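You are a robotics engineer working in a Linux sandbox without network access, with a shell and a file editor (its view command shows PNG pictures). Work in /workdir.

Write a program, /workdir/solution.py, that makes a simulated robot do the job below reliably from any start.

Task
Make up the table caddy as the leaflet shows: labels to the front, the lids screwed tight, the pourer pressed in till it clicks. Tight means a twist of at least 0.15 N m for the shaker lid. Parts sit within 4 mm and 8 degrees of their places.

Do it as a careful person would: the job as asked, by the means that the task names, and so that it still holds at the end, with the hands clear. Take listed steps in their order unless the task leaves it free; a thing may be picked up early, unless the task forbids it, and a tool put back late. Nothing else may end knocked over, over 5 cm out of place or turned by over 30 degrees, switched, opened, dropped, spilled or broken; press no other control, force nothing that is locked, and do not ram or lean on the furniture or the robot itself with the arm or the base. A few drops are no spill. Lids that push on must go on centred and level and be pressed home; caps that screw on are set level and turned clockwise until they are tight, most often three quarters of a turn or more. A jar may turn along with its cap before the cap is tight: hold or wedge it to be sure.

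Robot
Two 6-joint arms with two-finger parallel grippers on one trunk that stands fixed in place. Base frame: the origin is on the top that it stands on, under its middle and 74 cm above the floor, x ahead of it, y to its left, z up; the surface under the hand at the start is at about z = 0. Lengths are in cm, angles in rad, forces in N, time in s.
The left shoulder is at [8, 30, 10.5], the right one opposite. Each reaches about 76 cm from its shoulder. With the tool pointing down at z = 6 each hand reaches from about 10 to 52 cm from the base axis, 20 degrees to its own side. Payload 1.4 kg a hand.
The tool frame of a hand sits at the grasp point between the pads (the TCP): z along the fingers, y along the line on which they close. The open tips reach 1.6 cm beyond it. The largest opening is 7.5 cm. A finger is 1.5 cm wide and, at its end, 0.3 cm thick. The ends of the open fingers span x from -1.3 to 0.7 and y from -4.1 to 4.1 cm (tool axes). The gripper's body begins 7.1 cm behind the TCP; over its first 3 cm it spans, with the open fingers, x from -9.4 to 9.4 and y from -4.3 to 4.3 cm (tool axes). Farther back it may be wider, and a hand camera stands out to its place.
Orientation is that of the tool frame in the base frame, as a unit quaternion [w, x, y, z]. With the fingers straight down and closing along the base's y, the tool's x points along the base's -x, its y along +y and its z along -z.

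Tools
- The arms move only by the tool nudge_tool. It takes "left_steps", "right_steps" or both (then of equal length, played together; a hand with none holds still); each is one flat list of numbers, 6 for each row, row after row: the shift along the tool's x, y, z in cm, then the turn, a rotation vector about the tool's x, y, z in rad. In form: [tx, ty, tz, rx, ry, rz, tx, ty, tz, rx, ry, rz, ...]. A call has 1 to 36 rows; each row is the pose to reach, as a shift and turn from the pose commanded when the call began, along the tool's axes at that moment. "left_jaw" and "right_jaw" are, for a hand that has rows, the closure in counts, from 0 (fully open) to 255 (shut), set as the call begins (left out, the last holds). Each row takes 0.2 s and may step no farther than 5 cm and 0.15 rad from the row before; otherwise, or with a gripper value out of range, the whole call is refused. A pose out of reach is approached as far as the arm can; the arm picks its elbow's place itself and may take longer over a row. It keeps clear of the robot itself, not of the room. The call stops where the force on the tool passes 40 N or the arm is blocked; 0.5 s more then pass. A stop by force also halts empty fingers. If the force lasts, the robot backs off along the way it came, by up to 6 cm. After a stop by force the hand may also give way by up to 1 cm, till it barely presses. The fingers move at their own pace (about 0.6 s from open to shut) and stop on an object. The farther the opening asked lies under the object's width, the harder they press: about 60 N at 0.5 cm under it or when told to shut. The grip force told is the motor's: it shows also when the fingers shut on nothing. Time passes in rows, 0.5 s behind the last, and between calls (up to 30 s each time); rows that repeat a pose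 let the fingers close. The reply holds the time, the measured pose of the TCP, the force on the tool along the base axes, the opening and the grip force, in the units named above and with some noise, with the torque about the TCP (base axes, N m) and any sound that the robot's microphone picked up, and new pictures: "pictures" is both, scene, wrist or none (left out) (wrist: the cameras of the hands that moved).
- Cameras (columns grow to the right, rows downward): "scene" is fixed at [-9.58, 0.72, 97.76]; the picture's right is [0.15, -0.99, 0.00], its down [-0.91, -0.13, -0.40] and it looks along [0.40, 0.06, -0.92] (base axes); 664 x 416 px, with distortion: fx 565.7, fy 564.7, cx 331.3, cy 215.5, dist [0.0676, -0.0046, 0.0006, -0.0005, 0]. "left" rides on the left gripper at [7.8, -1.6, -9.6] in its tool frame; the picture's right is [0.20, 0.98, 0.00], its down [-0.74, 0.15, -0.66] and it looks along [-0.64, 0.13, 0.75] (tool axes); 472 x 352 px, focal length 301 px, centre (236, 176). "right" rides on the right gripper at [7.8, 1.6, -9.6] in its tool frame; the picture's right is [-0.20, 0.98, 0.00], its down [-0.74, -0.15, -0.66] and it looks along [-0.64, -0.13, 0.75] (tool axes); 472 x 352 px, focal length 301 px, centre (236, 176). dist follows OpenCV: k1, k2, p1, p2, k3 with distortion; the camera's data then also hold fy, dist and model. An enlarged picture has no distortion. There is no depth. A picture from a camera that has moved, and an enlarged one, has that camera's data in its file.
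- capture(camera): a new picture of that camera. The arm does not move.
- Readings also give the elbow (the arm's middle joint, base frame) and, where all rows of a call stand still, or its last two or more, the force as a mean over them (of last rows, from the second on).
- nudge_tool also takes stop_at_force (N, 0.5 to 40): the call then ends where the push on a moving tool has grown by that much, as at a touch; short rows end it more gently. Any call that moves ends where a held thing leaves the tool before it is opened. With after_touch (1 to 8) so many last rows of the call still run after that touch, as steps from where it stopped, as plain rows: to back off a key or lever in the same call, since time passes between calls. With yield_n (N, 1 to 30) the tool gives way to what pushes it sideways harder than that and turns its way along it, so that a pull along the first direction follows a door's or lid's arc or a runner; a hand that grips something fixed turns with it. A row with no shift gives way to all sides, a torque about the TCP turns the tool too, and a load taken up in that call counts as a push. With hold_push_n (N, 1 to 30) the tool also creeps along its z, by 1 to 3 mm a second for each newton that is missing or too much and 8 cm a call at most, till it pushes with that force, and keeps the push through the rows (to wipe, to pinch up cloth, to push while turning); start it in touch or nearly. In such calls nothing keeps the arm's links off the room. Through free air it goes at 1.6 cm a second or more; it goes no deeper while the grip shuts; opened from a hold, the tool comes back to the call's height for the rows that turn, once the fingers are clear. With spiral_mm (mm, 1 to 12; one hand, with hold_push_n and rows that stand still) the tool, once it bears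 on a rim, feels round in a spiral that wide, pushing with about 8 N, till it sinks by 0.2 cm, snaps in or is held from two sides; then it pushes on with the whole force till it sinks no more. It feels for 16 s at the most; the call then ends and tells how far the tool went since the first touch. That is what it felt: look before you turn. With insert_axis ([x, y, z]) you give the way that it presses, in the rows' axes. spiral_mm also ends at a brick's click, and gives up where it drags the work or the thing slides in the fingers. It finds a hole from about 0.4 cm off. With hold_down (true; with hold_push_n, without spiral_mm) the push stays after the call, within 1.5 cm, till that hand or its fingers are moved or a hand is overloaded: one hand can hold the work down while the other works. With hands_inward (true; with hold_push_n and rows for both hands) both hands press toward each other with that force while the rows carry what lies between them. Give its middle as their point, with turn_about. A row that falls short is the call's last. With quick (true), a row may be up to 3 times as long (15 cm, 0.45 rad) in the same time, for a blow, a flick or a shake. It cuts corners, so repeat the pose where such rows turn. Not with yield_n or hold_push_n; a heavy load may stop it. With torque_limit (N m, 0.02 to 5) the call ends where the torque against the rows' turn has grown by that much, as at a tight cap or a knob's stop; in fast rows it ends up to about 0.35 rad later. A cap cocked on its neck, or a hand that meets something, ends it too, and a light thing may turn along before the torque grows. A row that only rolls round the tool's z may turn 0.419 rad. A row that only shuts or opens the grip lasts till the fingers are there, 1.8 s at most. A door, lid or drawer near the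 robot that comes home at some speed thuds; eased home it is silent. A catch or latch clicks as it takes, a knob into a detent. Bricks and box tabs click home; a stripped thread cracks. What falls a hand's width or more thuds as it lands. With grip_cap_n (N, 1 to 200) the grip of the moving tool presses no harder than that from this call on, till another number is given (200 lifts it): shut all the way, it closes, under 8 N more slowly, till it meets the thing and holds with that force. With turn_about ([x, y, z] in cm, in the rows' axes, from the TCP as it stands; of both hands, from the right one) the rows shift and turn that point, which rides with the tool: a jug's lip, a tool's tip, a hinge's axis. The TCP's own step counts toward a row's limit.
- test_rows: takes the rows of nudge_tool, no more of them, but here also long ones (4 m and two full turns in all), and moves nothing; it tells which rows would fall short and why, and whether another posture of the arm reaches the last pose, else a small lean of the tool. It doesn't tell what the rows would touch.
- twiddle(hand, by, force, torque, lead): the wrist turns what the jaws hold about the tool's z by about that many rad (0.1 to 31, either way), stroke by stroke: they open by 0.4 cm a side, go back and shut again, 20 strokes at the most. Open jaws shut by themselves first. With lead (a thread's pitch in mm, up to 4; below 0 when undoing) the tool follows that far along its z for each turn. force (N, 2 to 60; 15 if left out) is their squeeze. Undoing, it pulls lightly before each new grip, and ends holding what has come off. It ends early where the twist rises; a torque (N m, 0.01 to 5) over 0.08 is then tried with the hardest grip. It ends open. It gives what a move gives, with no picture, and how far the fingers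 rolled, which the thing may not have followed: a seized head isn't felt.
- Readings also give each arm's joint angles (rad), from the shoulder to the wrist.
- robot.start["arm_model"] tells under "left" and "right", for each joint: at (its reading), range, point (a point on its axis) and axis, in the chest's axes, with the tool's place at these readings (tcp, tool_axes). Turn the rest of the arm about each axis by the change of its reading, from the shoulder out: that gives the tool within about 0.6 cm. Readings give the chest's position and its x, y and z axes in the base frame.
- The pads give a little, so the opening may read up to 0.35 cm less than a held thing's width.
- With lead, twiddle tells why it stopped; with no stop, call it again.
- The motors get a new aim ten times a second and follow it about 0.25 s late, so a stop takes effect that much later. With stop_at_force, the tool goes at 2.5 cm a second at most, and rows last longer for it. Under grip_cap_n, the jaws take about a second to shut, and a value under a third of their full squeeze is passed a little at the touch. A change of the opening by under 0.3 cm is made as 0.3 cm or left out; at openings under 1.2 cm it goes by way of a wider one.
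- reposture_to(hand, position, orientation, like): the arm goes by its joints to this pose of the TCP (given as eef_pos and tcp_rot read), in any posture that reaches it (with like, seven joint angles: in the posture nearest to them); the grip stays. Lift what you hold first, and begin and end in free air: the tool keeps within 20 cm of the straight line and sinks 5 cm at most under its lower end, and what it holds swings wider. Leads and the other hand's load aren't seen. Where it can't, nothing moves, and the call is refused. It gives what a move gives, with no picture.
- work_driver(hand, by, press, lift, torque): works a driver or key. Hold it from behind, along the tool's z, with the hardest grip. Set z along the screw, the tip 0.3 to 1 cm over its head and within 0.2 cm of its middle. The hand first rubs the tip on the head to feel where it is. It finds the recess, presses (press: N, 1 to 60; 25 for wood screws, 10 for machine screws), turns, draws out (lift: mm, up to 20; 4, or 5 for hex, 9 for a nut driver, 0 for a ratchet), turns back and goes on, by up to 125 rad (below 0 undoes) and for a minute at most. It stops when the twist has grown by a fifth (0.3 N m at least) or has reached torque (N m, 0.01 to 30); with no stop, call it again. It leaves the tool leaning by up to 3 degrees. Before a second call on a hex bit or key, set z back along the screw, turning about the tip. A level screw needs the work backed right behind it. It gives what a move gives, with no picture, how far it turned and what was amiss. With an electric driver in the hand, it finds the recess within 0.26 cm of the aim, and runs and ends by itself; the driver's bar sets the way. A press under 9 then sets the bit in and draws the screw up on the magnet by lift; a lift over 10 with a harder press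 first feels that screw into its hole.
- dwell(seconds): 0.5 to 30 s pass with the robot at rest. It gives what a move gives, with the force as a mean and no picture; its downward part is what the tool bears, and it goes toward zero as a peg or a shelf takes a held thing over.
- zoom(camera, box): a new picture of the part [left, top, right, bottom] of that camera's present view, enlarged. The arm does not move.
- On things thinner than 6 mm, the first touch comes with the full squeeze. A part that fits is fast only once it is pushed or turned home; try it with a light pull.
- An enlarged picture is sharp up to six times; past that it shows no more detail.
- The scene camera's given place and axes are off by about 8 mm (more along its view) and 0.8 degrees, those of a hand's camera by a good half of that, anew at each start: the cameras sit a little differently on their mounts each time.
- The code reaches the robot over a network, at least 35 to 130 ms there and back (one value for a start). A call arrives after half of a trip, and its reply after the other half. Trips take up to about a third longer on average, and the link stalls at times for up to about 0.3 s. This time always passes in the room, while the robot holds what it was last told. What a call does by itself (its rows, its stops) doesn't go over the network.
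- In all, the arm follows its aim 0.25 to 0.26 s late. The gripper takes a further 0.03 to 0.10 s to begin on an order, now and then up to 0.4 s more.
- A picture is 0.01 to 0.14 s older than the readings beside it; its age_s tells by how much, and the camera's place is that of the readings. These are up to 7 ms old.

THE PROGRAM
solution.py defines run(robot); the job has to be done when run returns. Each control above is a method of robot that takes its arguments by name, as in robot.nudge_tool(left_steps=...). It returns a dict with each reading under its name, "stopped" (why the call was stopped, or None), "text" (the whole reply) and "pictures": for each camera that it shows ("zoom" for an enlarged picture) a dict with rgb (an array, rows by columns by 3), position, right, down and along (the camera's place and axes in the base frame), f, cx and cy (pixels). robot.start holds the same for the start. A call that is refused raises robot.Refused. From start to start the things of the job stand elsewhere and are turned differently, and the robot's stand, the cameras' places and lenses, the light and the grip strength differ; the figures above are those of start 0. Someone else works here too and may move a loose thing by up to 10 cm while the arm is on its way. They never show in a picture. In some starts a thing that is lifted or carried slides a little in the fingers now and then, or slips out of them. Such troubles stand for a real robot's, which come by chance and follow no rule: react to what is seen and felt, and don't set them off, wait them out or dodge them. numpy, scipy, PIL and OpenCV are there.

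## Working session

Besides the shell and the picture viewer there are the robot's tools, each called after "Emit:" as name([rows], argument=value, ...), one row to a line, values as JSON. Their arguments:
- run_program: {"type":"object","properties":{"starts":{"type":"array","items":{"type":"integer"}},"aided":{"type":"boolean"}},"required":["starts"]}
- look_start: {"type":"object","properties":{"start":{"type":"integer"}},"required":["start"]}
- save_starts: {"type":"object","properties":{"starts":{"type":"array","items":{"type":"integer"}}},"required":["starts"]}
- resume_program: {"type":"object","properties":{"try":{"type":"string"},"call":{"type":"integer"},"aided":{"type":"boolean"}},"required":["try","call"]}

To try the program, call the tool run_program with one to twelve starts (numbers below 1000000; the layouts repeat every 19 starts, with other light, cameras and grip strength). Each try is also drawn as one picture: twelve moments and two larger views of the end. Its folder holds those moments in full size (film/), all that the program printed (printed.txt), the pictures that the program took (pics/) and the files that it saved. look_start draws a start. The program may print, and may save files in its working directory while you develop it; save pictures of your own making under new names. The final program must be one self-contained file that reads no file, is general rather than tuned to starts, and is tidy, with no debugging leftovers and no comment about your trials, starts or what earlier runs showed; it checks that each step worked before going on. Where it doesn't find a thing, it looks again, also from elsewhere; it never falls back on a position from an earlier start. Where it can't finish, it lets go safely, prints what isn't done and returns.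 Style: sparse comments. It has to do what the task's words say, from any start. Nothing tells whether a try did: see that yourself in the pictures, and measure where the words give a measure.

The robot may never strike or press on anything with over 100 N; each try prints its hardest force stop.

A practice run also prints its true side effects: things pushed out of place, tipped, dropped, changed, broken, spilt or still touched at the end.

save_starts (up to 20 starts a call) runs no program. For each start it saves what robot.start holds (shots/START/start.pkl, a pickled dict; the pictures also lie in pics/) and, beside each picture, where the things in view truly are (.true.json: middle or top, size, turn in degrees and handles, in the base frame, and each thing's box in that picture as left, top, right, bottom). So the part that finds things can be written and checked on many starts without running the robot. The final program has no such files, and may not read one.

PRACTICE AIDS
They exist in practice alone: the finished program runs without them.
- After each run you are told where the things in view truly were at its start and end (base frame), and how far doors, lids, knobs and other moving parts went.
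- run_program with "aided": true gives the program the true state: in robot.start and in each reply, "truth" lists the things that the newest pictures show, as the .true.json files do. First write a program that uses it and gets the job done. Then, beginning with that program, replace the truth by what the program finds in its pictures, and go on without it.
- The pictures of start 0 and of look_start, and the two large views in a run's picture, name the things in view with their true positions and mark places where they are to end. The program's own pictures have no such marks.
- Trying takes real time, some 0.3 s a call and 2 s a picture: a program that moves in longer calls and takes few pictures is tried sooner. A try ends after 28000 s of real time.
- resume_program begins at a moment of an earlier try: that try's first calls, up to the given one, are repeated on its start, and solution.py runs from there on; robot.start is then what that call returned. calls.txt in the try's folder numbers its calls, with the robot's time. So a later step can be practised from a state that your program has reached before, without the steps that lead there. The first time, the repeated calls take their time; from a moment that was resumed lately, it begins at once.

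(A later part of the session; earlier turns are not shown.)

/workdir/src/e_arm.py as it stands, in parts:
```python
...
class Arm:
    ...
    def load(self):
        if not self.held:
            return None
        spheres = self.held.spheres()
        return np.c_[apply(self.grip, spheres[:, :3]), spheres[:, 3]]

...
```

View /workdir/v/a.png

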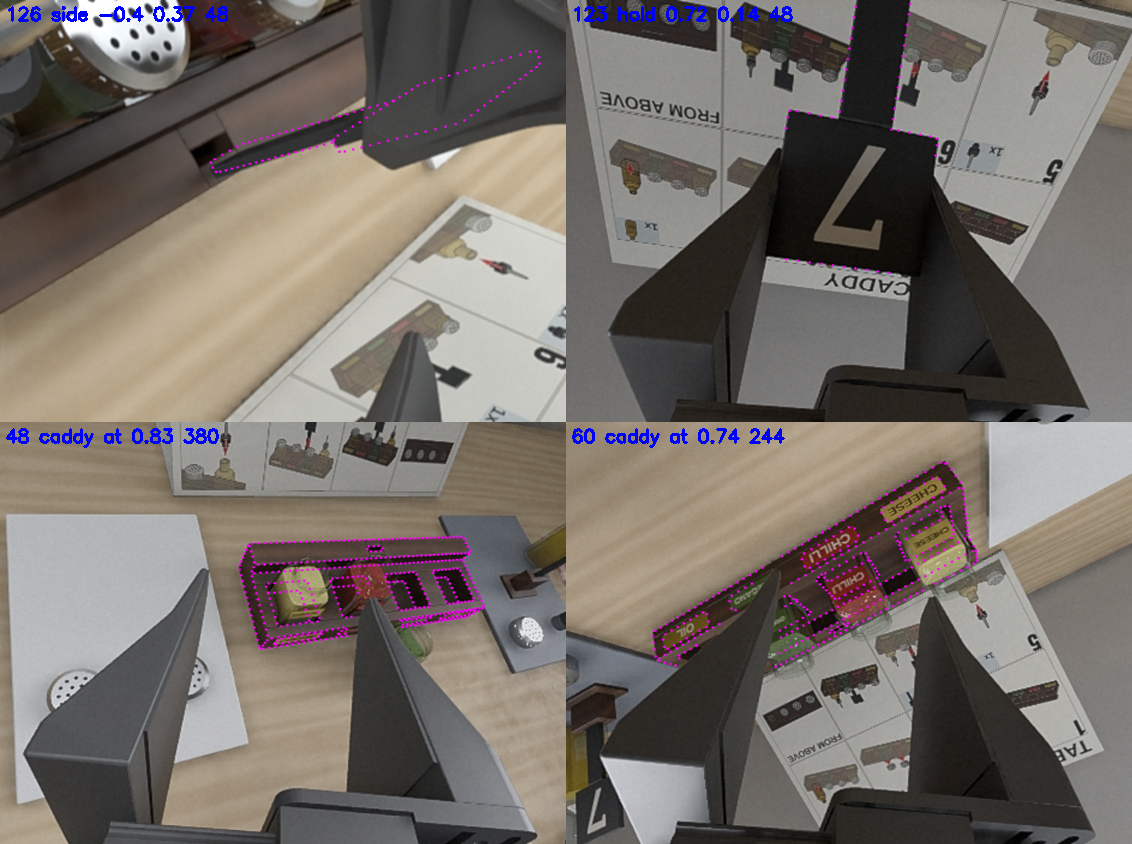

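```bash
cd /workdir && for d in runs/02[2-9]_start*; do awk -v d=$d '/ leg .*sign/{print d, $0; on=1; n=0} on&&/ hold |pregrasp| side |posted/{print "   ", $0; n++} n>5{on=0}' $d/lines.txt 2>/dev/null; done | sed -E 's/F \[[^#]*#/#/; s/ +/ /g' | cut -c1-150 | head -150
```

```text
runs/022_start21 561 leg sign d[ 0.17 -0.1 -0.02] t0/0 y0 faced right tilt -75 w5.6 cost 5.8 final
 564 pregrasp 0.93 0.77 65 [-0.1 0.06 -0.16] #86 sign d[ 0.18 -0.03 -0.18] t1/0 y-0 faced
 572 hold 0.81 0.48 46 [ 0.01 0.01 -0.18 -0.1 0.94 -0.07] #87 sign d[ 0.14 -0.05 -0.15] t2/1 y0 faced
 574 hold 0.84 0.54 46 [ 0.01 0. -0.03 0.03 0.4 0.03] #88 sign d[-0.14 0.05 -0.27] t1/1 y-0 faced
runs/022_start21 659 leg sign d[-0. -0.16 -0.02] t0/2 y-0 faced left tilt -45 w5.6 cost 6.4 final
 663 pregrasp 0.92 0.75 70 [ 0.14 0.06 -0.23] #93 sign d[ 0.06 -0.12 -0.25] t1/2 y1 faced
 671 hold 0.80 0.45 49 [ 0.08 -0. 0.13 0.12 1.33 0.06] #94 sign d[ 0.02 -0.21 -0.27] t1/2 y0 faced
 673 hold 0.80 0.40 49 [-0.01 0. 0.01 0.08 0.28 -0. ] #95 sign d[-0.1 -0.04 -0.27] t1/2 y1 faced
runs/022_start21 714 leg sign d[-0.29 -0.1 -0.02] t0/4 y0 faced left tilt -45 w5.6 cost 6.3 final
 717 pregrasp 0.91 0.78 68 [ 0.23 -0.05 -0.3 ] #100 sign d[-0.16 -0.15 -0.33] t1/4 y3 faced
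 726 hold 0.77 0.50 49 [ 0.19 -0.01 0.03 0.05 -0.33 0.04] #101 BAD sign d[-0.04 -0.25 -0.35] t2/4 y3 faced
 728 hold 0.79 0.41 49 [-0.03 -0.01 0.03 0.04 -0.49 0.31] #102 sign d[-0.08 -0.01 -0.29] t1/3 y3 faced
runs/022_start21 831 leg sign d[-0.17 -0.07 -0.02] t0/3 y0 faced left tilt -45 w5.6 cost 6.3 final
 834 pregrasp 0.91 0.79 69 [ 0.23 -0.03 -0.3 ] #107 sign d[-0.05 -0.11 -0.33] t1/3 y2 faced
 843 hold 0.80 0.43 48 [-0.01 -0. 0.02 -0.15 0.29 0.49] #108 BAD sign d[ 0.05 -0.23 -0.33] t1/3 y2 faced
 845 hold 0.79 0.36 49 [-0. -0. 0. 0.1 -0.24 0.16] #109 sign d[-0.07 0.02 -0.25] t1/2 y1 faced
runs/022_start21 884 leg sign d[-0.14 -0.14 -0.02] t0/4 y-0 faced right tilt -75 w5.6 cost 6.7 final
 887 pregrasp 0.94 0.77 65 [ 0.07 0.15 -0.13] #114 sign d[-0.1 -0.02 -0.16] t0/4 y-1 faced
 893 hold 0.77 0.30 46 [-0. 0.01 -0.03 -0.07 -1.35 -0.35] #115 sign d[-0.02 0.05 -0.15] t1/3 y-0 faced
 895 hold 0.84 0.54 46 [ 0. 0. -0.01 -0.03 0.28 -0.02] #116 sign d[-0.11 0.03 -0.31] t0/2 y-0 faced
runs/022_start21 920 leg sign d[-0.05 -0.16 -0.02] t0/3 y-0 faced right tilt -75 w5.6 cost 6.8 final
 923 pregrasp 0.95 0.79 65 [ 0.06 0.19 -0.17] #121 sign d[-0.02 -0. -0.2 ] t0/3 y-0 faced
 932 hold 0.77 0.33 46 [ 0.11 0. -0.09 -0.08 -1.21 -0.44] #122 sign d[ 0.05 -0.03 -0.1 ] t2/3 y-0 faced
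 934 hold 0.80 0.49 46 [ 0.01 0. -0.02 -0.05 0.15 -0.03] #123 BAD sign d[-0.17 0.01 -0.37] t0/2 y-0 faced
runs/023_start20 673 leg sign d[ 0.05 0.06 -0.02] t0/0 y-0 faced right tilt -30 w5.6 cost 5.1 final
 676 pregrasp 0.87 0.44 71 [-0.13 -0.06 -0.12] #105 sign d[-0.01 0.02 -0.15] t0/0 y-0 faced
 683 hold 0.78 0.26 54 [-0.05 0.05 -0.01 0.38 1.34 -0.37] #106 sign d[ 0.08 0.05 -0.18] t2/1 y-0 faced
 685 hold 0.77 0.18 54 [ 0.01 0.01 -0. 0.15 -0.24 0.11] #107 sign d[ 0.13 0.03 -0.31] t0/2 y-0 faced
 712 posted sign d[ 0.06 0.01 -0.15] t2/3 y-0 faced [ 0.03 -0.03 -0.12]
runs/023_start22 602 leg sign d[-0.03 -0.07 -0.02] t0/0 y0 faced right tilt -45 w5.6 cost 5.8 final
 605 pregrasp 0.95 0.79 66 [-0.08 0.06 -0.09] #98 sign d[-0.11 0.01 -0.11] t0/0 y0 faced
 613 hold 0.80 0.41 49 [-0.03 -0.03 0.1 -0.16 2.05 0.39] #99 sign d[-0.1 0.08 -0.17] t2/0 y-0 faced
 615 hold 0.79 0.32 49 [-0.04 -0.01 0.04 0.01 0.33 0.14] #100 sign d[ 0.01 0.02 -0.35] t1/2 y0 faced
 618 hold 0.79 0.31 49 [-0.01 -0. 0.01 0.06 0.28 0.09] #102 sign d[-0.1 -0.02 -0.37] t0/3 y0 faced
 655 posted sign d[-0.07 -0.04 -0.21] t2/3 y-0 faced [-0.06 0.04 -0.18]
runs/023_start26 583 leg sign d[ 0.3 0.08 -0.02] t0/0 y0 faced right tilt -30 w5.6 cost 5.1 final
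 586 pregrasp 0.95 0.75 72 [-0.14 0. -0.07] #92 sign d[ 0.24 0.09 -0.09] t1/0 y1 faced
 596 hold 0.87 0.65 52 [ 0.05 0.07 0.07 -0.05 0.34 -0.12] #93 sign d[ 0.34 0.03 -0.13] t1/0 y1 faced
 598 hold 0.86 0.56 52 [-0.02 0. 0.02 0.09 0.26 -0.01] #94 sign d[ 0.18 0.1 -0.21] t0/1 y-0 faced
 631 posted sign d[ 0.11 0.04 -0.13] t2/3 y0 faced [-0.04 -0. -0.1 ]
runs/024_start30 630 leg sign d[ 0.01 -0.19 -0.02] t0/0 y0 faced right tilt -30 w5.6 cost 5.1 final
 633 pregrasp 0.94 0.68 78 [ 0.05 0.11 -0.08] #95 sign d[ 0.08 -0.08 -0.11] t0/0 y0 faced
 644 hold 0.87 0.59 59 [ 0.28 -0.1 0.21 -0.19 0.05 0.46] #96 sign d[ 0.06 -0.02 -0.17] t1/1 y0 faced
 646 hold 0.86 0.52 59 [-0. -0.01 0.01 0.04 0.1 0.34] #97 sign d[-0.01 -0.09 -0.28] t1/1 y-0 faced
 685 posted sign d[-0.2 -0.12 -0.13] t1/2 y-0 faced [-0.21 -0.05 -0.11]
runs/024_start31 637 leg sign d[ 0.19 0.1 -0.02] t0/0 y0 faced right tilt -30 w5.6 cost 5.4 final
 640 pregrasp 0.96 0.78 69 [-0.04 -0.04 -0.08] #98 sign d[ 0.18 0.06 -0.1 ] t0/0 y0 faced
 650 hold 0.90 0.79 51 [ 0.08 -0.09 0. 0.01 0.26 0.27] #99 sign d[ 0.19 0.05 -0.16] t1/0 y0 faced
 652 hold 0.89 0.74 52 [-0.01 -0.01 0.01 -0.04 0.11 0.13] #100 sign d[ 0.17 -0.04 -0.21] t0/0 y0 faced
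 700 posted sign d[-0.01 0.03 -0.18] t1/0 y1 faced [-0.17 0.02 -0.15]
runs/027_start25 665 leg BAD sign d[ 0.43 -0.06 -0.02] t0/3 y-0 faced right tilt -30 w5.6 cost 5.1 final
 668 pregrasp 0.90 0.74 67 [-0.21 -0.11 -0.17] #103 sign d[ 0.3 -0.13 -0.19] t1/3 y-0 faced
 678 hold 0.88 0.72 50 [-0.01 0.02 0.05 -0.13 2.55 0.06] #104 sign d[ 0.13 -0.14 -0.21] t3/3 y-0 faced
 680 hold 0.84 0.53 49 [-0.05 -0. 0.05 -0.01 1.13 0.11] #105 sign d[ 0.1 -0.09 -0.32] t1/0 y0 faced
 685 hold 0.82 0.50 49 [-0.02 -0. 0.02 -0.01 0.61 0.1 ] #107 sign d[ 0.1 -0.1 -0.36] t0/2 y-1 faced
 763 hold 0.87 0.68 49 [-0. -0. 0. 0.02 -0.05 -0.16] #109 sign d[-0.01 -0.07 -0.29] t0/2 y0 faced
runs/027_start27 565 leg sign d[-0.03 -0.09 -0.02] t0/0 y1 faced left tilt -45 w0.5 cost 2.0 final
 569 pregrasp 0.70 0.21 69 [-0.21 -0.07 -0.23] #80 sign d[-0.21 -0.15 -0.26] t0/0 y0 faced
 580 hold 0.62 0.11 31 [ 0.08 0.03 -0.03 0. 0.13 0.03] #81 sign d[-0.09 -0.09 -0.36] t0/1 y0 faced
 582 hold 0.65 0.15 30 [ 0.02 0. -0.02 0.09 0.15 -0.11] #82 sign d[-0.05 0.04 -0.31] t1/0 y-0 faced
 587 hold 0.63 0.09 30 [ 0.02 -0. -0.02 0.04 0.17 -0.04] #84 sign d[-0.06 0.02 -0.24] t0/1 y0 faced
 677 posted sign d[-0.19 -0.01 0. ] t0/0 y-0 faced [-0.08 -0.05 0.03]
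runs/027_start29 836 leg sign d[ 0.22 0.05 -0.02] t0/0 y1 faced right tilt -30 w5.6 cost 5.2 final
 839 pregrasp 0.94 0.68 76 [-0.14 -0.19 0.01] #87 sign d[ 0.16 -0.1 -0.01] t1/0 y1 faced
 846 hold 0.78 0.24 56 [-0.08 0.05 -0.06 -0.13 1.24 0.13] #88 sign d[ 0.17 0.06 -0.16] t2/0 y1 faced
 848 hold 0.82 0.44 56 [ 0.01 0.01 -0. 0.05 0.04 0.05] #89 sign d[ 0.13 -0.02 -0.25] t0/2 y-0 faced
 886 posted sign d[ 0.08 -0. -0.18] t2/3 y0 faced [-0.05 0.03 -0.15]
runs/027_start32 752 leg sign d[-0.04 0.11 -0.02] t0/0 y-0 faced left tilt -30 w5.6 cost 6.9 final
 756 pregrasp 0.92 0.69 65 [ 0.01 -0.01 -0.12] #109 sign d[ 0. 0.09 -0.14] t0/0 y-0 faced
 765 hold 0.84 0.56 49 [ 0.05 0.04 -0.1 0.04 0.55 -0.19] #110 sign d[ 0.05 -0.01 -0.23] t1/0 y-0 faced
 767 hold 0.84 0.58 50 [ 0.03 0. -0.04 -0.03 -0.58 -0.11] #111 sign d[ 0.15 0.04 -0.28] t0/0 y-0 faced
 772 hold 0.84 0.57 50 [ 0.01 0. -0.01 -0.02 -0.29 -0.02] #113 sign d[ 0.18 0.08 -0.31] t0/0 y-0 faced
 807 posted sign d[ 0.07 0.03 -0.09] t1/0 y-0 faced [-0.06 -0.11 -0.06]
runs/028_start28 595 leg sign d[ 0.04 0. -0.02] t0/0 y0 faced right tilt -60 w5.6 cost 5.8 final
 598 pregrasp 0.94 0.82 60 [-0.07 -0.06 -0.16] #93 sign d[ 0. -0.03 -0.18] t0/0 y-0 faced
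 605 hold 0.74 0.20 44 [ 0.05 0.01 0.07 0.13 0.99 -0.33] #94 sign d[ 0.04 -0.02 -0.17] t2/1 y-0 faced
 607 hold 0.74 0.21 44 [ 0.01 -0. -0.03 -0.06 1.15 0.01] #95 sign d[-0.11 0.07 -0.34] t2/1 y0 faced
 612 hold 0.74 0.19 42 [-0. 0. -0. -0.05 0.18 -0.04] #97 sign d[-0.14 -0. -0.24] t0/3 y-0 faced
 615 side -0.9 0.61 85 [0.37 0.01 0.03] #100 sign d[ 0.16 0.01 -0.21] t1/3 y-0 faced
 634 side -1.4 0.53 77 [-0.08 0.01 0.04] #102 sign d[ 0.06 -0.08 -0.21] t1/3 y-0 faced
runs/028_start35 709 leg sign d[ 0.09 0.05 -0.02] t0/0 y-0 faced right tilt -60 w5.6 cost 5.8 final
 712 pregrasp 0.94 0.79 62 [-0.01 -0.14 -0.18] #112 sign d[ 0.11 -0.09 -0.2 ] t0/0 y-1 faced
 721 hold 0.75 0.18 46 [ 0.08 -0.05 -0.03 -0.42 1.69 0.44] #113 sign d[-0.05 0.02 -0.23] t2/0 y-0 faced
 723 hold 0.77 0.26 46 [ 0.01 -0.01 -0.01 -0.12 0.1 0.06] #114 sign d[ 0.09 -0.06 -0.34] t1/2 y-0 faced
 728 hold 0.77 0.25 47 [ 0. -0. 0. -0.07 -0.13 -0. ] #116 sign d[ 0.04 -0.02 -0.29] t0/2 y-1 faced
 731 side -0.5 0.62 103 [ 0.36 -0.02 -0.02] #119 BAD sign d[ 0.33 -0.04 -0.31] t1/2 y-1 faced
 751 side -0.3 0.59 77 [-0.11 0.01 0.01] #121 BAD sign d[ 0.32 -0.08 -0.33] t0/2 y-1 faced
runs/028_start36 633 leg sign d[ 0.16 0.18 -0.02] t0/0 y0 faced right tilt -30 w5.6 cost 5.1 final
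 636 pregrasp 0.96 0.74 77 [-0.2 -0.06 -0.09] #91 sign d[ 0.01 0.13 -0.11] t0/0 y0 faced
 646 hold 0.90 0.70 57 [ 0.08 0.03 0.19 0.21 1.13 -0.13] #92 sign d[ 0.07 0.18 -0.18] t2/1 y0 faced
 648 hold 0.88 0.61 57 [-0.01 0.01 0.01 0.09 0.26 0.07] #93 sign d[ 0.12 0.15 -0.32] t1/1 y-0 faced
 651 side 0.1 0.59 102 [-0.03 0.02 0.06] #96 sign d[-0.02 0.16 -0.26] t0/1 y0 faced
 672 side -1.4 0.47 78 [ 0.07 -0. 0.07] #98 sign d[-0.04 0.06 -0.13] t1/1 y-0 faced
 677 side -0.5 0.50 78 [0.06 0. 0.06] #100 sign d[-0.04 0.12 -0.16] t0/0 y0 faced
runs/029_start33 693 leg sign d[ 0.17 -0.16 -0.02] t0/0 y0 faced left tilt -45 w5.6 cost 5.8 final
 697 pregrasp 0.89 0.66 65 [ 0.09 0.05 -0.14] #119 sign d[ 0.25 -0.09 -0.16] t0/0 y1 faced
 704 hold 0.70 0.14 47 [ 0.02 -0.03 0.04 -0.04 2.51 0.14] #120 sign d[ 0.16 -0.12 -0.25] t2/0 y0 faced
 706 hold 0.71 0.11 47 [-0.03 -0.01 0.03 -0.02 0.42 0.05] #121 sign d[-0. -0. -0.35] t1/2 y0 faced
 710 hold 0.72 0.14 48 [-0. -0. -0. 0. 0.2 0. ] #123 sign d[-0. -0.03 -0.28] t0/3 y1 faced
 713 side -0.4 0.37 48 [ 0.35 -0.03 -0.02] #126 BAD sign d[ 0.3 -0.07 -0.4 ] t0/3 y0 faced
 865 side -4.0 0.78 25 [ 0.55 -0.03 0.23] #128 sign d[ 0.21 0.11 -0.03] t4/4 y1 faced
runs/029_start33 892 leg BAD sign d[0.17 0.28 0.48] t0/0 y0 faced left tilt -30 w5.6 cost 5.8 final
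 895 pregrasp 0.94 0.77 70 [-0.17 -0.17 -0.72] #139 sign d[ 0. 0.1 -0.25] t0/0 y0 faced
 903 hold 0.77 0.22 57 [-0.04 -0.02 -0. 0.07 0.86 0.14] #140 sign d[ 0.09 0. -0.31] t1/0 y0 faced
 905 hold 0.73 0.11 57 [-0.01 -0. 0. 0.03 0.2 0.09] #141 sign d[ 0.07 -0.01 -0.37] t0/1 y-0 faced
 910 hold 0.73 0.07 57 [-0. -0.01 0. -0. 0.14 0.04] #143 sign d[ 0.03 -0.03 -0.33] t0/1 y-1 faced
 913 side -1.1 0.81 46 [0.4 0.01 0.07] #146 sign d[ 0.27 -0.02 -0.26] t1/1 y-1 faced
 932 side -0.3 0.73 15 [-0.05 -0.01 -0.07] #148 BAD sign d[ 0.3 0.09 -0.32] t0/1 y0 faced
runs/029_start37 676 leg sign d[ 0.1 -0.04 -0.02] t0/0 y0 faced left tilt -45 w0.5 cost 2.1 final
 680 pregrasp 0.64 0.06 66 [ 0.12 -0.05 -0.06] #101 sign d[ 0.32 -0.05 -0.09] t1/0 y-0 faced
 690 hold 0.71 0.19 43 [ 0.27 -0.03 0.12 -0.05 0.31 0.19] #102 BAD sign d[ 0.49 0.03 -0.05] t1/1 y-0 faced
 692 hold 0.68 0.09 43 [ 0.02 -0.01 -0.03 -0.07 0.02 -0.02] #103 BAD sign d[ 0.29 0.13 -0.27] t1/1 y1 faced
 695 hold 0.69 0.10 43 [ 0.01 -0. -0.03 -0.04 -0.03 -0.01] #105 BAD sign d[ 0.24 0.17 -0.33] t0/1 y0 faced
 698 side -0.5 0.81 87 [-0.1 -0. -0.02] #108 sign d[ 0.05 0.16 -0.35] t1/1 y0 faced
 717 side 0.2 0.74 63 [ 0.05 -0.01 -0.21] #110 sign d[-0.02 0.1 -0.1 ] t0/1 y0 faced
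runs/029_start38 553 leg sign d[ 0.19 0.05 -0.02] t0/2 y-0 faced right tilt -30 w5.6 cost 5.1 final
 556 pregrasp 0.94 0.71 80 [-0.36 -0.07 -0.02] #84 sign d[-0.01 0.02 -0.04] t1/2 y0 faced
 564 hold 0.92 0.73 62 [-0.13 0.05 0.09 -0.04 2.24 0.02] #85 sign d[ 0.04 0.01 -0.08] t4/2 y0 faced
 566 hold 0.87 0.55 62 [-0.03 0.01 0.03 0.1 0.48 0.1 ] #86 sign d[ 0.15 0.12 -0.26] t1/1 y-0 faced
 569 side -0.5 0.87 71 [ 0.15 0.03 -0.1 ] #89 BAD sign d[ 0.14 0.15 -0.35] t0/1 y0 faced
 590 side -0.6 0.88 42 [ 0.15 -0.01 0.07] #91 sign d[ 0.08 0.19 -0.28] t1/1 y0 faced
 595 side 0.2 0.86 43 [0.04 0. 0.02] #93 sign d[ 0.06 0.03 -0.34] t0/0 y0 faced
runs/029_start42 590 leg sign d[ 0.11 -0.12 -0.02] t0/0 y1 faced left tilt -45 w0.5 cost 2.2 final
 594 pregrasp 0.68 0.06 67 [-0. 0.28 -0.13] #90 sign d[ 0.18 0.17 -0.15] t1/0 y0 faced
 605 hold 0.66 0.03 46 [-0.03 0.04 -0.16 -0.2 -0.08 0.34] #91 sign d[ 0.33 0.09 -0.18] t0/1 y-0 faced
 607 hold 0.75 0.26 46 [ 0. -0. -0.01 0.08 -0.07 -0.04] #92 sign d[ 0.17 0.16 -0.22] t1/0 y0 faced
 612 hold 0.72 0.23 46 [ 0.01 -0. -0. 0.01 0.1 -0.03] #94 sign d[ 0.12 0.17 -0.23] t0/1 y-0 faced
 615 side -0.7 0.78 85 [ 0.1 -0.04 -0.13] #97 BAD sign d[ 0.15 0.12 -0.36] t1/1 y-0 faced
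 644 side -0.0 0.60 58 [ 0.14 0.01 -0.02] #99 sign d[0.25 0.07 0.14] t0/0 y0 faced
```

```bash
cd /workdir && cat src/d_room.py && python - <<'E'
import pickle,numpy as np
np.set_printoptions(precision=2,suppress=True,linewidth=200)
L=pickle.load(open('runs/029_start37/log.pkl','rb'))
for i in (178,179):
    n,k,r=L[i]; print(n,r['left_eef_pos'],r['left_tcp_rot'],r['left_joint angles'],r['left_elbow'])
print(L[179][2]['text'][:900])
E
grep -h "meet the robot" runs/*/lines.txt | cut -c1-200 | head -20
```

```text
from c_shapes import *  # BUILD


# ---------------------------------------------------------------- the room

@dataclass(eq=False)
class Thing:
    name: str
    kind: Kind
    T: np.ndarray
    faced: bool = False  # whether it is known which side its label is on

    @property
    def middle(self):
        return apply(self.T, self.kind.middle)

    @property
    def heart(self):
        return apply(self.T, self.kind.heart)

    @property
    def corners(self):
        return apply(self.T, self.kind.corners)

    def move_to(self, T):
        """Takes on a measured pose, keeping track of its sides as long as it has hardly turned."""
        T = self.alike(T)
        self.T, self.faced = T, self.faced and apart(self.T, T)[1] < 0.5

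    def alike(self, T):
        """Of the poses that look like T, the one nearest to its own."""
        poses = T @ self.kind.symmetries
        return poses[apart(self.T, poses)[1].argmin()]

    def solids(self):
        return [Solid(self.T @ s.T, s.half, s.corner) for s in self.kind.solids]

    def spheres(self):
        """Small spheres over its surface, in its own frame."""
        out = []
        for s in self.kind.solids:
            r = min(0.5, s.half.min())
            P = grid(*(np.linspace(r - h, h - r, int(1.3 * (h - r) + 1.99)) for h in s.half))
            d = s.distance(P)
            P[:, :2] -= unit(P[:, :2]) * np.maximum(d + r, 0)[:, None]
            out.append(np.c_[apply(s.T, P), np.full(len(P), r)][d > -r - 0.1])
        return np.concatenate(out)


class Room:
    """What is known to stand on the table."""

    def __init__(self):
        self.things, self.unknown = [], []
        self.fence(74, 52, -58)

    def fence(self, back, left, right):
        """Sets what the arms keep away from: the robot itself and whatever lies beyond the work area."""
        self.area = (11, right + 3, back - 6, left - 3)
        self.fixtures = [slab((-40, -13, 0), (9, 13, 100)), slab((back, -200, 0), (200, 200, 100)),
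                         slab((back - 44, left, 0), (200, 200, 100)), slab((-100, -200, 0), (200, right, 100)),
                         slab((back - 50, -200, 0), (200, right + 29, 5.5))]
        self.fixtures += [slab((-4, y - 10, 0), (10, y + 10, 1)) for y in (-30, 30)]
        self.fixtures += [slab((-1, y - 7, 0), (13, y + 7, 17), 7) for y in (-30, 30)]

    def __getitem__(self, name):
        return next((thing for thing in self.things if thing.name == name), None)

    def add(self, thing):
        self.things.append(thing)
        return thing

    def solids(self, skip=()):
        return self.fixtures + self.unknown + [s for thing in self.things if thing not in skip for s in thing.solids()]

    def floors(self, p, reach=2.5):
        """Heights of what a thing near a point may stand on."""
        found, table = set(), True
        for thing in self.things:
            if thing.kind in (BOARD, CADDY):
                outside = (np.abs(apply(inv(thing.T), p)[:2]) - thing.kind.solids[0].half[:2]).max()
                table &= outside > -reach
                if outside < reach / 3:
                    found.add(BOARD_TOP if thing.kind is BOARD else POCKET_FLOOR)
        return sorted(found | {0.0} if table else found)

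    def gap(self, points, but=None):
        """Distances from points to the nearest fixture or thing, boards apart."""
        solids = [s for thing in self.things if thing is not but and thing.kind not in (BOARD, CUP) for s in thing.solids()]
        return np.min([s.distance(apply(inv(s.T), points)) for s in self.fixtures + solids], 0)


def clearance(P, radii, solids, most=4.0):
    """For each set of spheres P (sets, spheres, 3), the gap to the table and the solids, up to most."""
    gap = np.minimum((P[..., 2] - radii).min(1), most)
    lo, hi = (P - radii[:, None]).min(1), (P + radii[:, None]).max(1)
    for s in solids:
        span, centre = np.abs(s.T[:3, :3]) @ s.half, s.T[:3, 3]
        near = np.flatnonzero(np.maximum(lo - centre - span, centre - span - hi).max(1) < np.maximum(gap, -0.5))
        if len(near):
            gap[near] = np.minimum(gap[near], (s.distance((P[near] - centre) @ s.T[:3, :3]) - radii).min(1))
    return gap
nudge_tool [24.41, 17.9, 11.97] [0.089, 0.849, 0.509, -0.113] [0.562, -0.241, 0.0, 2.037, 1.286, 1.288, -1.492] [2.41, 32.29, 36.1]
nudge_tool [19.35, 23.73, 13.58] [0.066, -0.003, 0.928, -0.366] [-0.325, -0.377, 0.0, 2.25, 1.401, 0.819, -0.37] [-1.3, 27.51, 35.1]
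time_s: 388.2
left_eef_pos: [19.35, 23.73, 13.58]
left_tcp_rot: [0.066, -0.003, 0.928, -0.366]
left_force: [-0.7, 0.4, 1.4]
left_wrist_torque: [0.03, 0.03, 0.0]
left_opening: 5.76
left_grip_force: 0.1
left_joint angles: [-0.325, -0.377, 0.0, 2.25, 1.401, 0.819, -0.37]
left_elbow: [-1.3, 27.51, 35.1]
left hand out of reach, approached as far as the arm can: row 20 (row 20: the arm would meet the robot's body; short by 0.2 cm and 0.14 rad)
right_eef_pos: [18.47, -45.79, 29.49]
right_tcp_rot: [0.33, 0.407, 0.837, -0.159]
right_force: [-0.3, -0.2, -0.5]
right_wrist_torque: [-0.01, 0.0, -0.02]
right_opening: 0.0
right_grip_force: 43.1
right_joint angles: [-0.902, -0.545, 0.0, 1.616, 1.321, 1.571, 0.003]
right_elbow: [-1.2, -20.82, 33.08]
left joints allow a turn about the tool's z of: [1.745, -1.745]
chest position: [-0.0, -0.01, 10.5]
chest axes: [[1.0, 0.0, 0.0], [0.0, 1.0, 0.0], [0.0, 0.0,
179   ! left hand out of reach, approached as far as the arm can: row 20 (row 20: the arm would meet the robot's body; short by 0.2 cm and 0.14 rad)
```

```bash
cd /workdir && cat src/a_geom.py src/c_shapes.py
```

```text
"""Makes up the table caddy with two arms, guided by their hand cameras. Lengths in cm, angles in rad."""
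import contextlib
import copy
import itertools
from dataclasses import dataclass, field

import cv2
import numpy as np
from scipy.spatial.transform import Rotation

UP = np.array([0.0, 0.0, 1.0])
norm = np.linalg.norm


class Trouble(Exception):
    """A step did not work; it may be tried afresh."""


# ---------------------------------------------------------------- poses

def pose(R=None, p=(0.0, 0.0, 0.0)):
    R, p = np.eye(3) if R is None else np.asarray(R), np.asarray(p, float)
    T = np.zeros(np.broadcast_shapes(R.shape[:-2], p.shape[:-1]) + (4, 4))
    T[..., :3, :3], T[..., :3, 3], T[..., 3, 3] = R, p, 1.0
    return T


def shift(p):
    return pose(None, p)


def inv(T):
    Rt = np.swapaxes(T[..., :3, :3], -1, -2)
    return pose(Rt, -(Rt @ T[..., :3, 3:])[..., 0])


def rot(axis, angle):
    angle = np.asarray(angle, float)
    R = np.zeros(angle.shape + (3, 3))
    j, k = (axis + 1) % 3, (axis + 2) % 3
    R[..., axis, axis] = 1.0
    R[..., j, j] = R[..., k, k] = np.cos(angle)
    R[..., k, j], R[..., j, k] = np.sin(angle), -np.sin(angle)
    return R


def spin(axis, angle):
    return pose(rot(axis, angle))


def twist(x):
    """Pose from a shift and a rotation vector."""
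    x = np.asarray(x, float)
    R = Rotation.from_rotvec(x[..., 3:].reshape(-1, 3)).as_matrix()
    return pose(R.reshape(x.shape[:-1] + (3, 3)), x[..., :3])


def untwist(T):
    w = Rotation.from_matrix(T[..., :3, :3].reshape(-1, 3, 3)).as_rotvec()
    return np.concatenate([T[..., :3, 3], w.reshape(T.shape[:-2] + (3,))], -1)


def adjoint(T):
    """Carries a small shift and turn from the frame T into the frame that T is given in."""
    R = T[:3, :3]
    return np.block([[R, np.cross(T[:3, 3], R.T).T], [np.zeros((3, 3)), R]])


def apply(T, P):
    """Points P (n, 3) or (3,) carried by one pose or by a stack of poses."""
    P = np.asarray(P, float)
    if P.ndim == 1:
        return T[..., :3, :3] @ P + T[..., :3, 3]
    return P @ np.swapaxes(T[..., :3, :3], -1, -2) + T[..., None, :3, 3]


def unit(v):
    return v / (norm(v, axis=-1, keepdims=True) + 1e-12)


def apart(A, B):
    """Distance and angle between two poses."""
    x = untwist(inv(A) @ B)
    return norm(x[..., :3], axis=-1), norm(x[..., 3:], axis=-1)


def between(A, B, fractions):
    return A @ twist(np.outer(fractions, untwist(inv(A) @ B)))


def grid(*axes):
    return np.array(list(itertools.product(*axes)), float)


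def wrap(angle, period=2 * np.pi):
    return (angle + period / 2) % period - period / 2


# ---------------------------------------------------------------- kinematics

SIDES = {"left": 1.0, "right": -1.0}
AXES = (2, 1, 1, 1, 0, 2)
LINKS = np.array([[0, 0, 0], [2, 0, 10.5], [0, 0, 26.4], [24.5, 0, 6], [0, 0, -7.4], [0, 0, 0]], float)
FLANGE = pose(np.diag([-1.0, 1.0, -1.0]), (-4.4, 0.0, -16.63))
LOWER = np.array([-2.2, -1.45, -1.15, -3.05, -1.45, -2.03])
UPPER = np.array([2.2, 2.0, 1.42, -0.05, 1.45, 2.03])


def forward(q):
    """Tool pose, joint points and joint axes in the frame of the arm's foot."""
    R = np.broadcast_to(np.eye(3), q.shape[:-1] + (3, 3))
    p, points, axes = np.zeros(q.shape[:-1] + (3,)), [], []
    for i in range(6):
        p = p + R @ LINKS[i]
        points.append(p)
        axes.append(R[..., AXES[i]])
        R = R @ rot(AXES[i], q[..., i])
    return pose(R, p) @ FLANGE, np.stack(points, -2), np.stack(axes, -2)


def backward(T):
    """Elbow-up joint angles for a tool pose; NaN where it is out of reach."""
    W = T @ inv(FLANGE)
    p = W[..., :3, 3]
    turn = np.arctan2(p[..., 1], p[..., 0])
    N = rot(2, -turn) @ W[..., :3, :3]
    pitch = np.arctan2(N[..., 0, 2], N[..., 2, 2])
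    r = np.hypot(p[..., 0], p[..., 1]) - LINKS[4, 2] * np.sin(pitch) - LINKS[1, 0]
    z = p[..., 2] - LINKS[4, 2] * np.cos(pitch) - LINKS[1, 2]
    upper, fore = norm(LINKS[2]), norm(LINKS[3])
    with np.errstate(invalid="ignore"):
        bend = np.arccos((r * r + z * z - upper ** 2 - fore ** 2) / (2 * upper * fore))
    shoulder = np.arctan2(r, z) - np.arctan2(fore * np.sin(bend), upper + fore * np.cos(bend))
    elbow = bend - np.arctan2(LINKS[3, 0], LINKS[3, 2])
    return np.stack([turn, shoulder, elbow, pitch - shoulder - elbow,
                     -np.arcsin(np.clip(N[..., 1, 2], -1, 1)), np.arctan2(N[..., 1, 0], N[..., 1, 1])], -1)


def gravity_torques(q):
    T, p, axes = forward(q)
    centres = np.stack([p[..., 1, :], (p[..., 1, :] + p[..., 2, :]) / 2, (p[..., 2, :] + p[..., 3, :]) / 2,
                        p[..., 4, :], p[..., 5, :], apply(T, (-4.0, 0.0, -10.0))], -2)
    weight = 0.0981 * np.array([0.2, 1.47, 1.0, 0.47, 0.4, 0.9])[:, None]
    beyond = np.cumsum((weight * centres)[..., ::-1, :], -2)[..., ::-1, :] - np.cumsum(weight[::-1], 0)[::-1] * p
    return (np.cross(beyond, -UP) * axes).sum(-1)


def room_to_limits(q):
    return np.nan_to_num(np.minimum(q - LOWER, UPPER - q).min(-1), nan=-1.0)


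def hand_spheres(side, opening):
    """Spheres (x, y, z, radius) that fill the fingers, the gripper's body and the camera, in the tool frame."""
    profile = [(1.45, -0.8, 0.3), (0.7, -1.5, 0.4), (0.0, -2.1, 0.5), (-1.0, -3.0, 0.7), (-2.0, -4.0, 1.0),
               (-3.0, -5.1, 1.35), (-4.0, -6.3, 1.7), (-5.0, -8.0, 2.15), (-6.3, -10.3, 2.7)]
    out = []
    for z, back, thick in profile:
        r = thick / 2
        for x in np.linspace(back + r, 0.75 - r, int((0.75 - back) / (0.9 + r)) + 2):
            out += [(x, s * (opening / 2 + r), z, r) for s in (-1, 1)]
    out += [(x, y, -7.9, 1.35) for x in (-8.9, -6.7, -4.4, -2.3, -0.5) for y in (-3.4, -1.1, 1.1, 3.4)]
    out += [(-4.4, 0, -11, 3.3), (-4.4, 0, -14, 3.3), (-8.4, 0, -10.3, 1.8), (8.5, -1.7 * side, -10.5, 2.2)]
    out += [(x, -0.17 * (x + 1.5) * side, -11.8 + 0.1 * x, 0.9) for x in (0.0, 1.7, 3.4, 5.1)]
    return np.array(out)
from b_vision import *  # BUILD


# ---------------------------------------------------------------- the things

POCKETS = {"cheese": 11.7, "chilli": 3.9, "oregano": -3.9, "oil": -11.7}
POCKET_X, POCKET_HALF, CADDY_FLOOR, CADDY_TOP = -1.42, 2.47, 0.73, 3.03
SLOT = np.array([3.7, 0.0, 4.6])
BOARD_TOP, POCKET_FLOOR = 0.8, 1.0


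@dataclass(eq=False)
class Solid:
    """A box whose upright edges may be rounded."""
    T: np.ndarray
    half: np.ndarray
    corner: float = 0.0

    def distance(self, P):
        d = np.abs(P) - self.half
        side = d[..., :2] + self.corner
        side = norm(np.maximum(side, 0), axis=-1) + np.minimum(side.max(-1), 0) - self.corner
        return np.hypot(np.maximum(side, 0), np.maximum(d[..., 2], 0)) + np.minimum(np.maximum(side, d[..., 2]), 0)


def slab(lo, hi, corner=0.0, T=np.eye(4)):
    return Solid(T @ shift(np.add(lo, hi) / 2), np.subtract(hi, lo) / 2, corner)


def post(half, z0, z1, corner=None):
    return slab((-half, -half, z0), (half, half, z1), half if corner is None else corner)


@dataclass(eq=False)
class Kind:
    """How a thing looks and what room it takes. Its frame lies in its underside, with the front toward -x."""
    shape: Shape
    solids: list
    height: float = 0.0
    round: bool = False
    sides: int = 2
    weight: float = 0.0
    rests: list = ()  # the ways in which it may rest: how it is turned, and how high a stand lifts it

    def __post_init__(self):
        self.middle = self.heart = np.array([0.0, 0.0, self.height / 2])
        self.corners = np.concatenate([apply(s.T, loft([(z, s.half[0], s.corner) for z in (-s.half[2], s.half[2])], 16)
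                                             if s.corner else block(-s.half, s.half)) for s in self.solids])
        self.symmetries = spin(2, np.linspace(0, 2 * np.pi, 360 if self.round else self.sides, endpoint=False))
        self.radius = norm(self.corners - self.middle, axis=1).max()

    def coloured(self, corners, blob):
        """Notes the convex part that has the thing's colour, as points with outward normals as long as their areas."""
        hull, random = ConvexHull(corners), np.random.default_rng(0)
        triangles = corners[hull.simplices]
        areas = np.cumsum(norm(np.cross(triangles[:, 1] - triangles[:, 0], triangles[:, 2] - triangles[:, 0]), axis=1))
        i = np.searchsorted(areas, (np.arange(120) + 0.5) / 120 * areas[-1])
        P = (random.dirichlet((1, 1, 1), 120)[..., None] * triangles[i]).sum(1)
        self.skin, self.heart, self.blob = np.c_[P, hull.equations[i, :3] * hull.area / 120], corners.mean(0), blob
        return self

    def seated(self, T, floors):
        """The like pose in which it rests level on one of the floors, if that is near."""
        up = T[2, :3]
        for R, lift in self.rests:
            flat = np.r_[unit(up[:2]) * norm(R[2, :2]), R[2, 2]] if self.round else R[2]
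            for want in flat @ rot(2, np.arange(4) * np.pi / 2):
                if abs(abs(want[2]) - 0.5) > 0.49 and up @ want > np.cos(0.1):
                    S = T @ shift(self.heart) @ twist(np.r_[0, 0, 0, np.cross(want, up)]) @ shift(-self.heart)
                    drops = apply(S, self.corners)[:, 2].min() - np.array(floors) - lift
                    if np.abs(drops).min() < 0.8:
                        return shift(-UP * drops[np.abs(drops).argmin()]) @ S
        return None


def rests(tilt, headings, rolls, lift=0.0):
    """Resting turns of a thing tipped by tilt toward each heading and rolled about its own axis; degrees."""
    return [(rot(2, h) @ rot(1, np.radians(tilt)) @ rot(2, r), lift) for h, r in np.radians(grid(headings, rolls))]


def rectangle(x, y, z, dx, dy):
    return [(x - dx, y - dy, z), (x + dx, y - dy, z), (x + dx, y + dy, z), (x - dx, y + dy, z)]


def caddy_kind():
    shape, half, ridge = Shape(0.7), POCKET_HALF, SLOT[2]
    section = [(-5, -0.07), (-5, 3.0), (2.35, 3.06), (2.41, ridge), (4.97, ridge), (5, 0.07)]
    for x, z in section:
        shape.line([(x, -15.48, z), (x, 15.48, z)], closed=False)
    for y in (-15.48, 15.48):
        shape.line([(x, y, z) for x, z in section])
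    for y in POCKETS.values():
        for level in (CADDY_TOP, CADDY_FLOOR):
            shape.line([(x, dy, z - 0.015 * (x - POCKET_X)) for x, dy, z in rectangle(POCKET_X, y, level, half, half)])
        shape.line([(-5.05, y + dy, z) for z, dy, _ in rectangle(1.78, 0, 0, 0.83, 2.62)], facing=(-1, 0, 0),
                   weight=0.5)
    shape.line(rectangle(*SLOT, 0.35, 1.1))
    walls = [-15.4] + sorted(y + s * (half + 0.03) for y in POCKETS.values() for s in (-1, 1)) + [15.4]
    for a, b in zip(walls[::2], walls[1::2]):
        shape.screen(block((-4.9, a, 0), (4.9, b, 2.95)))
    for x0, x1, top in ((-4.9, 4.9, 0.65), (-4.95, POCKET_X - half, 3.0), (POCKET_X + half, 4.9, 2.97), (2.45, 4.95, 4.55)):
        shape.screen(block((x0, -15.4, 0), (x1, 15.4, top)))
    return Kind(shape, [slab((-5, -15.5, 0), (5, 15.5, CADDY_TOP)), slab((2.4, -15.5, 0), (5, 15.5, ridge))], ridge)


def jar_kind(level, shoulder, neck, foot, lip, height, label, weight):
    contents = loft([(0.38, 2.05, 0.82), (level, 2.05, 0.82)])
    glass = loft([(-0.03, 2.13, 0.82), (0.08, 2.3, 0.85), (shoulder, 2.3, 0.85), (foot, neck + 0.08)])
    shape = Shape(0.4).body(contents).body(glass, opaque=False, weight=0.5, crease=np.pi)
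    shape.body(loft([(foot, neck), (lip, neck)]), opaque=False, weight=0.5, crease=np.pi)
    shape.line(loft([(lip, neck)]), weight=0.4).line(loft([(height - 0.1, neck)]), weight=0.2)
    kind = Kind(shape, [post(2.3, 0, shoulder, 0.8), post(2.2, shoulder, foot), post(neck + 0.1, foot, height)], height,
                sides=4, weight=weight)
    kind.rests = (rests(0, [0], range(0, 90, 15)) + rests(18, range(0, 360, 45), range(0, 88, 22))
                  + rests(90, range(0, 360, 15), [0, 45]))
    kind.neck, kind.label = shape.above(level + 0.9), label
    return kind.coloured(contents, 2.0)


def pourer_kind():
    shape = Shape(0.2).body(loft([(1.32, 1.25), (2.49, 1.25), (2.78, 0.9)]))
    shape.body(loft([(2.78, 0.42), (6.35, 0.19)], 16)).body(loft([(0, 0.65), (1.32, 0.75)]), weight=0.5)
    kind = Kind(shape, [post(0.9, 0, 1.33), post(1.25, 1.33, 2.75), post(0.45, 2.75, 6.4)], 6.4, True)
    kind.rests = rests(0, [0], [0], 0.1) + rests(90, range(0, 360, 15), [0])
    return kind.coloured(loft([(0.1, 0.7), (1.33, 1.25), (2.7, 1.1)]), 1.2)


def lid_kind():
    kind = Kind(Shape(0.3).body(loft([(0, 2.2), (1.44, 2.2), (1.8, 1.8)])), [post(2.2, 0, 1.8)], 1.8, True)
    kind.rests = rests(0, [0], [0]) + rests(19, range(0, 360, 30), [0])
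    return kind.coloured(loft([(1.78, 1.4), (1.8, 1.4)]), 1.4)


def sign_kind():
    kind = boxes_kind(0.4, (0.24, 0.97, 0, 8.9), (0.24, 2.78, 8.9, 14.15))
    kind.shape = Shape(0.4)
    for half, z0, z1 in ((0.97, 0, 9.17), (2.76, 8.87, 14.05)):
        bevelled = [block((-0.24, -half, z0) + cut, (0.24, half, z1) - cut) for cut in 0.08 * (1 - np.eye(3))]
        kind.shape.body(np.concatenate(bevelled), crease=np.pi)
    kind.rests = rests(0, [0], range(-90, 90, 10), 0.5) + rests(90, range(0, 360, 10), [0])
    return kind.coloured(block((-0.24, -2.78, 8.9), (0.24, 2.78, 14.15)), 1.5)


def boxes_kind(step, *boxes):
    shape = Shape(step)
    for x, y, z0, z1 in boxes:
        shape.body(block((-x, -y, z0), (x, y, z1)))
    return Kind(shape, [slab((-x, -y, z0), (x, y, z1)) for x, y, z0, z1 in boxes], boxes[-1][-1])


def leaflet_kind():
    shape, sheet = Shape(1.5), shift((-9.15, 0, 0)) @ spin(1, np.pi / 6)
    shape.line(apply(sheet, [(0, y, z) for z, y, _ in rectangle(15, 0, 0, 14.8, 21)]))
    for z in (13.7, 26.7):
        shape.line(apply(sheet, [(0, -20.2, z), (0, 20.2, z)]), closed=False)
    for y in np.arange(-2, 3) * 10.1:
        shape.line(apply(sheet, [(0, y, 1), (0, y, 26.7)]), closed=False)
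    return Kind(shape, [slab((-0.3, -21, 0), (5, 21, 30.3), T=sheet), slab((0, -21, 0), (9.7, 21, 15))], 26.5)


CADDY, LEAFLET, LID, POURER, SIGN = caddy_kind(), leaflet_kind(), lid_kind(), pourer_kind(), sign_kind()
SHAKER = jar_kind(5.55, 5.96, 1.86, 6.5, 7.88, 8.2, 3.8, 1.4)
CRUET = jar_kind(7.92, 8.5, 1.17, 10.0, 12.25, 12.6, 4.7, 2.3)
REST = boxes_kind(0.5, (2, 3, 0, 0.3), (1.0, 2.0, 0.3, 3.45))
BOARD = boxes_kind(1.0, (12.95, 8.97, 0, BOARD_TOP))
CUP = Kind(Shape(0.3).body(loft([(0, 1.24), (1.5, 1.24)])), [post(1.25, 0, 1.5)], 1.5, True)
CUP_ON_BOARD = (-7.5, -4.5, BOARD_TOP)
PRINT = {"cheese": (2.95, 0.55, -1), "chilli": (2.95, 0.72, 1), "oregano": (3.0, 0.46, 1), "oil": (2.05, 0.95, 1)}


def finger_corners(opening):
    """Corners of convex pieces that enclose the fingers and the palm, in the tool frame."""
    profile = [(1.62, -0.8, 0.3), (-1.5, -3.6, 0.8), (-4.0, -6.3, 1.75), (-6.0, -10.2, 2.7), (-7.2, -10.2, 2.7)]
    pieces = [block((-10, -max(opening / 2 + 2.7, 5.2), -9), (0.9, max(opening / 2 + 2.7, 5.2), -6.5))]
    for s, pair in itertools.product((-1, 1), zip(profile, profile[1:])):
        pieces.append(np.array([(x, s * (opening / 2 + y), z) for z, back, thick in pair
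                                for x in (back, 0.75) for y in (0, thick)]))
    return pieces
```

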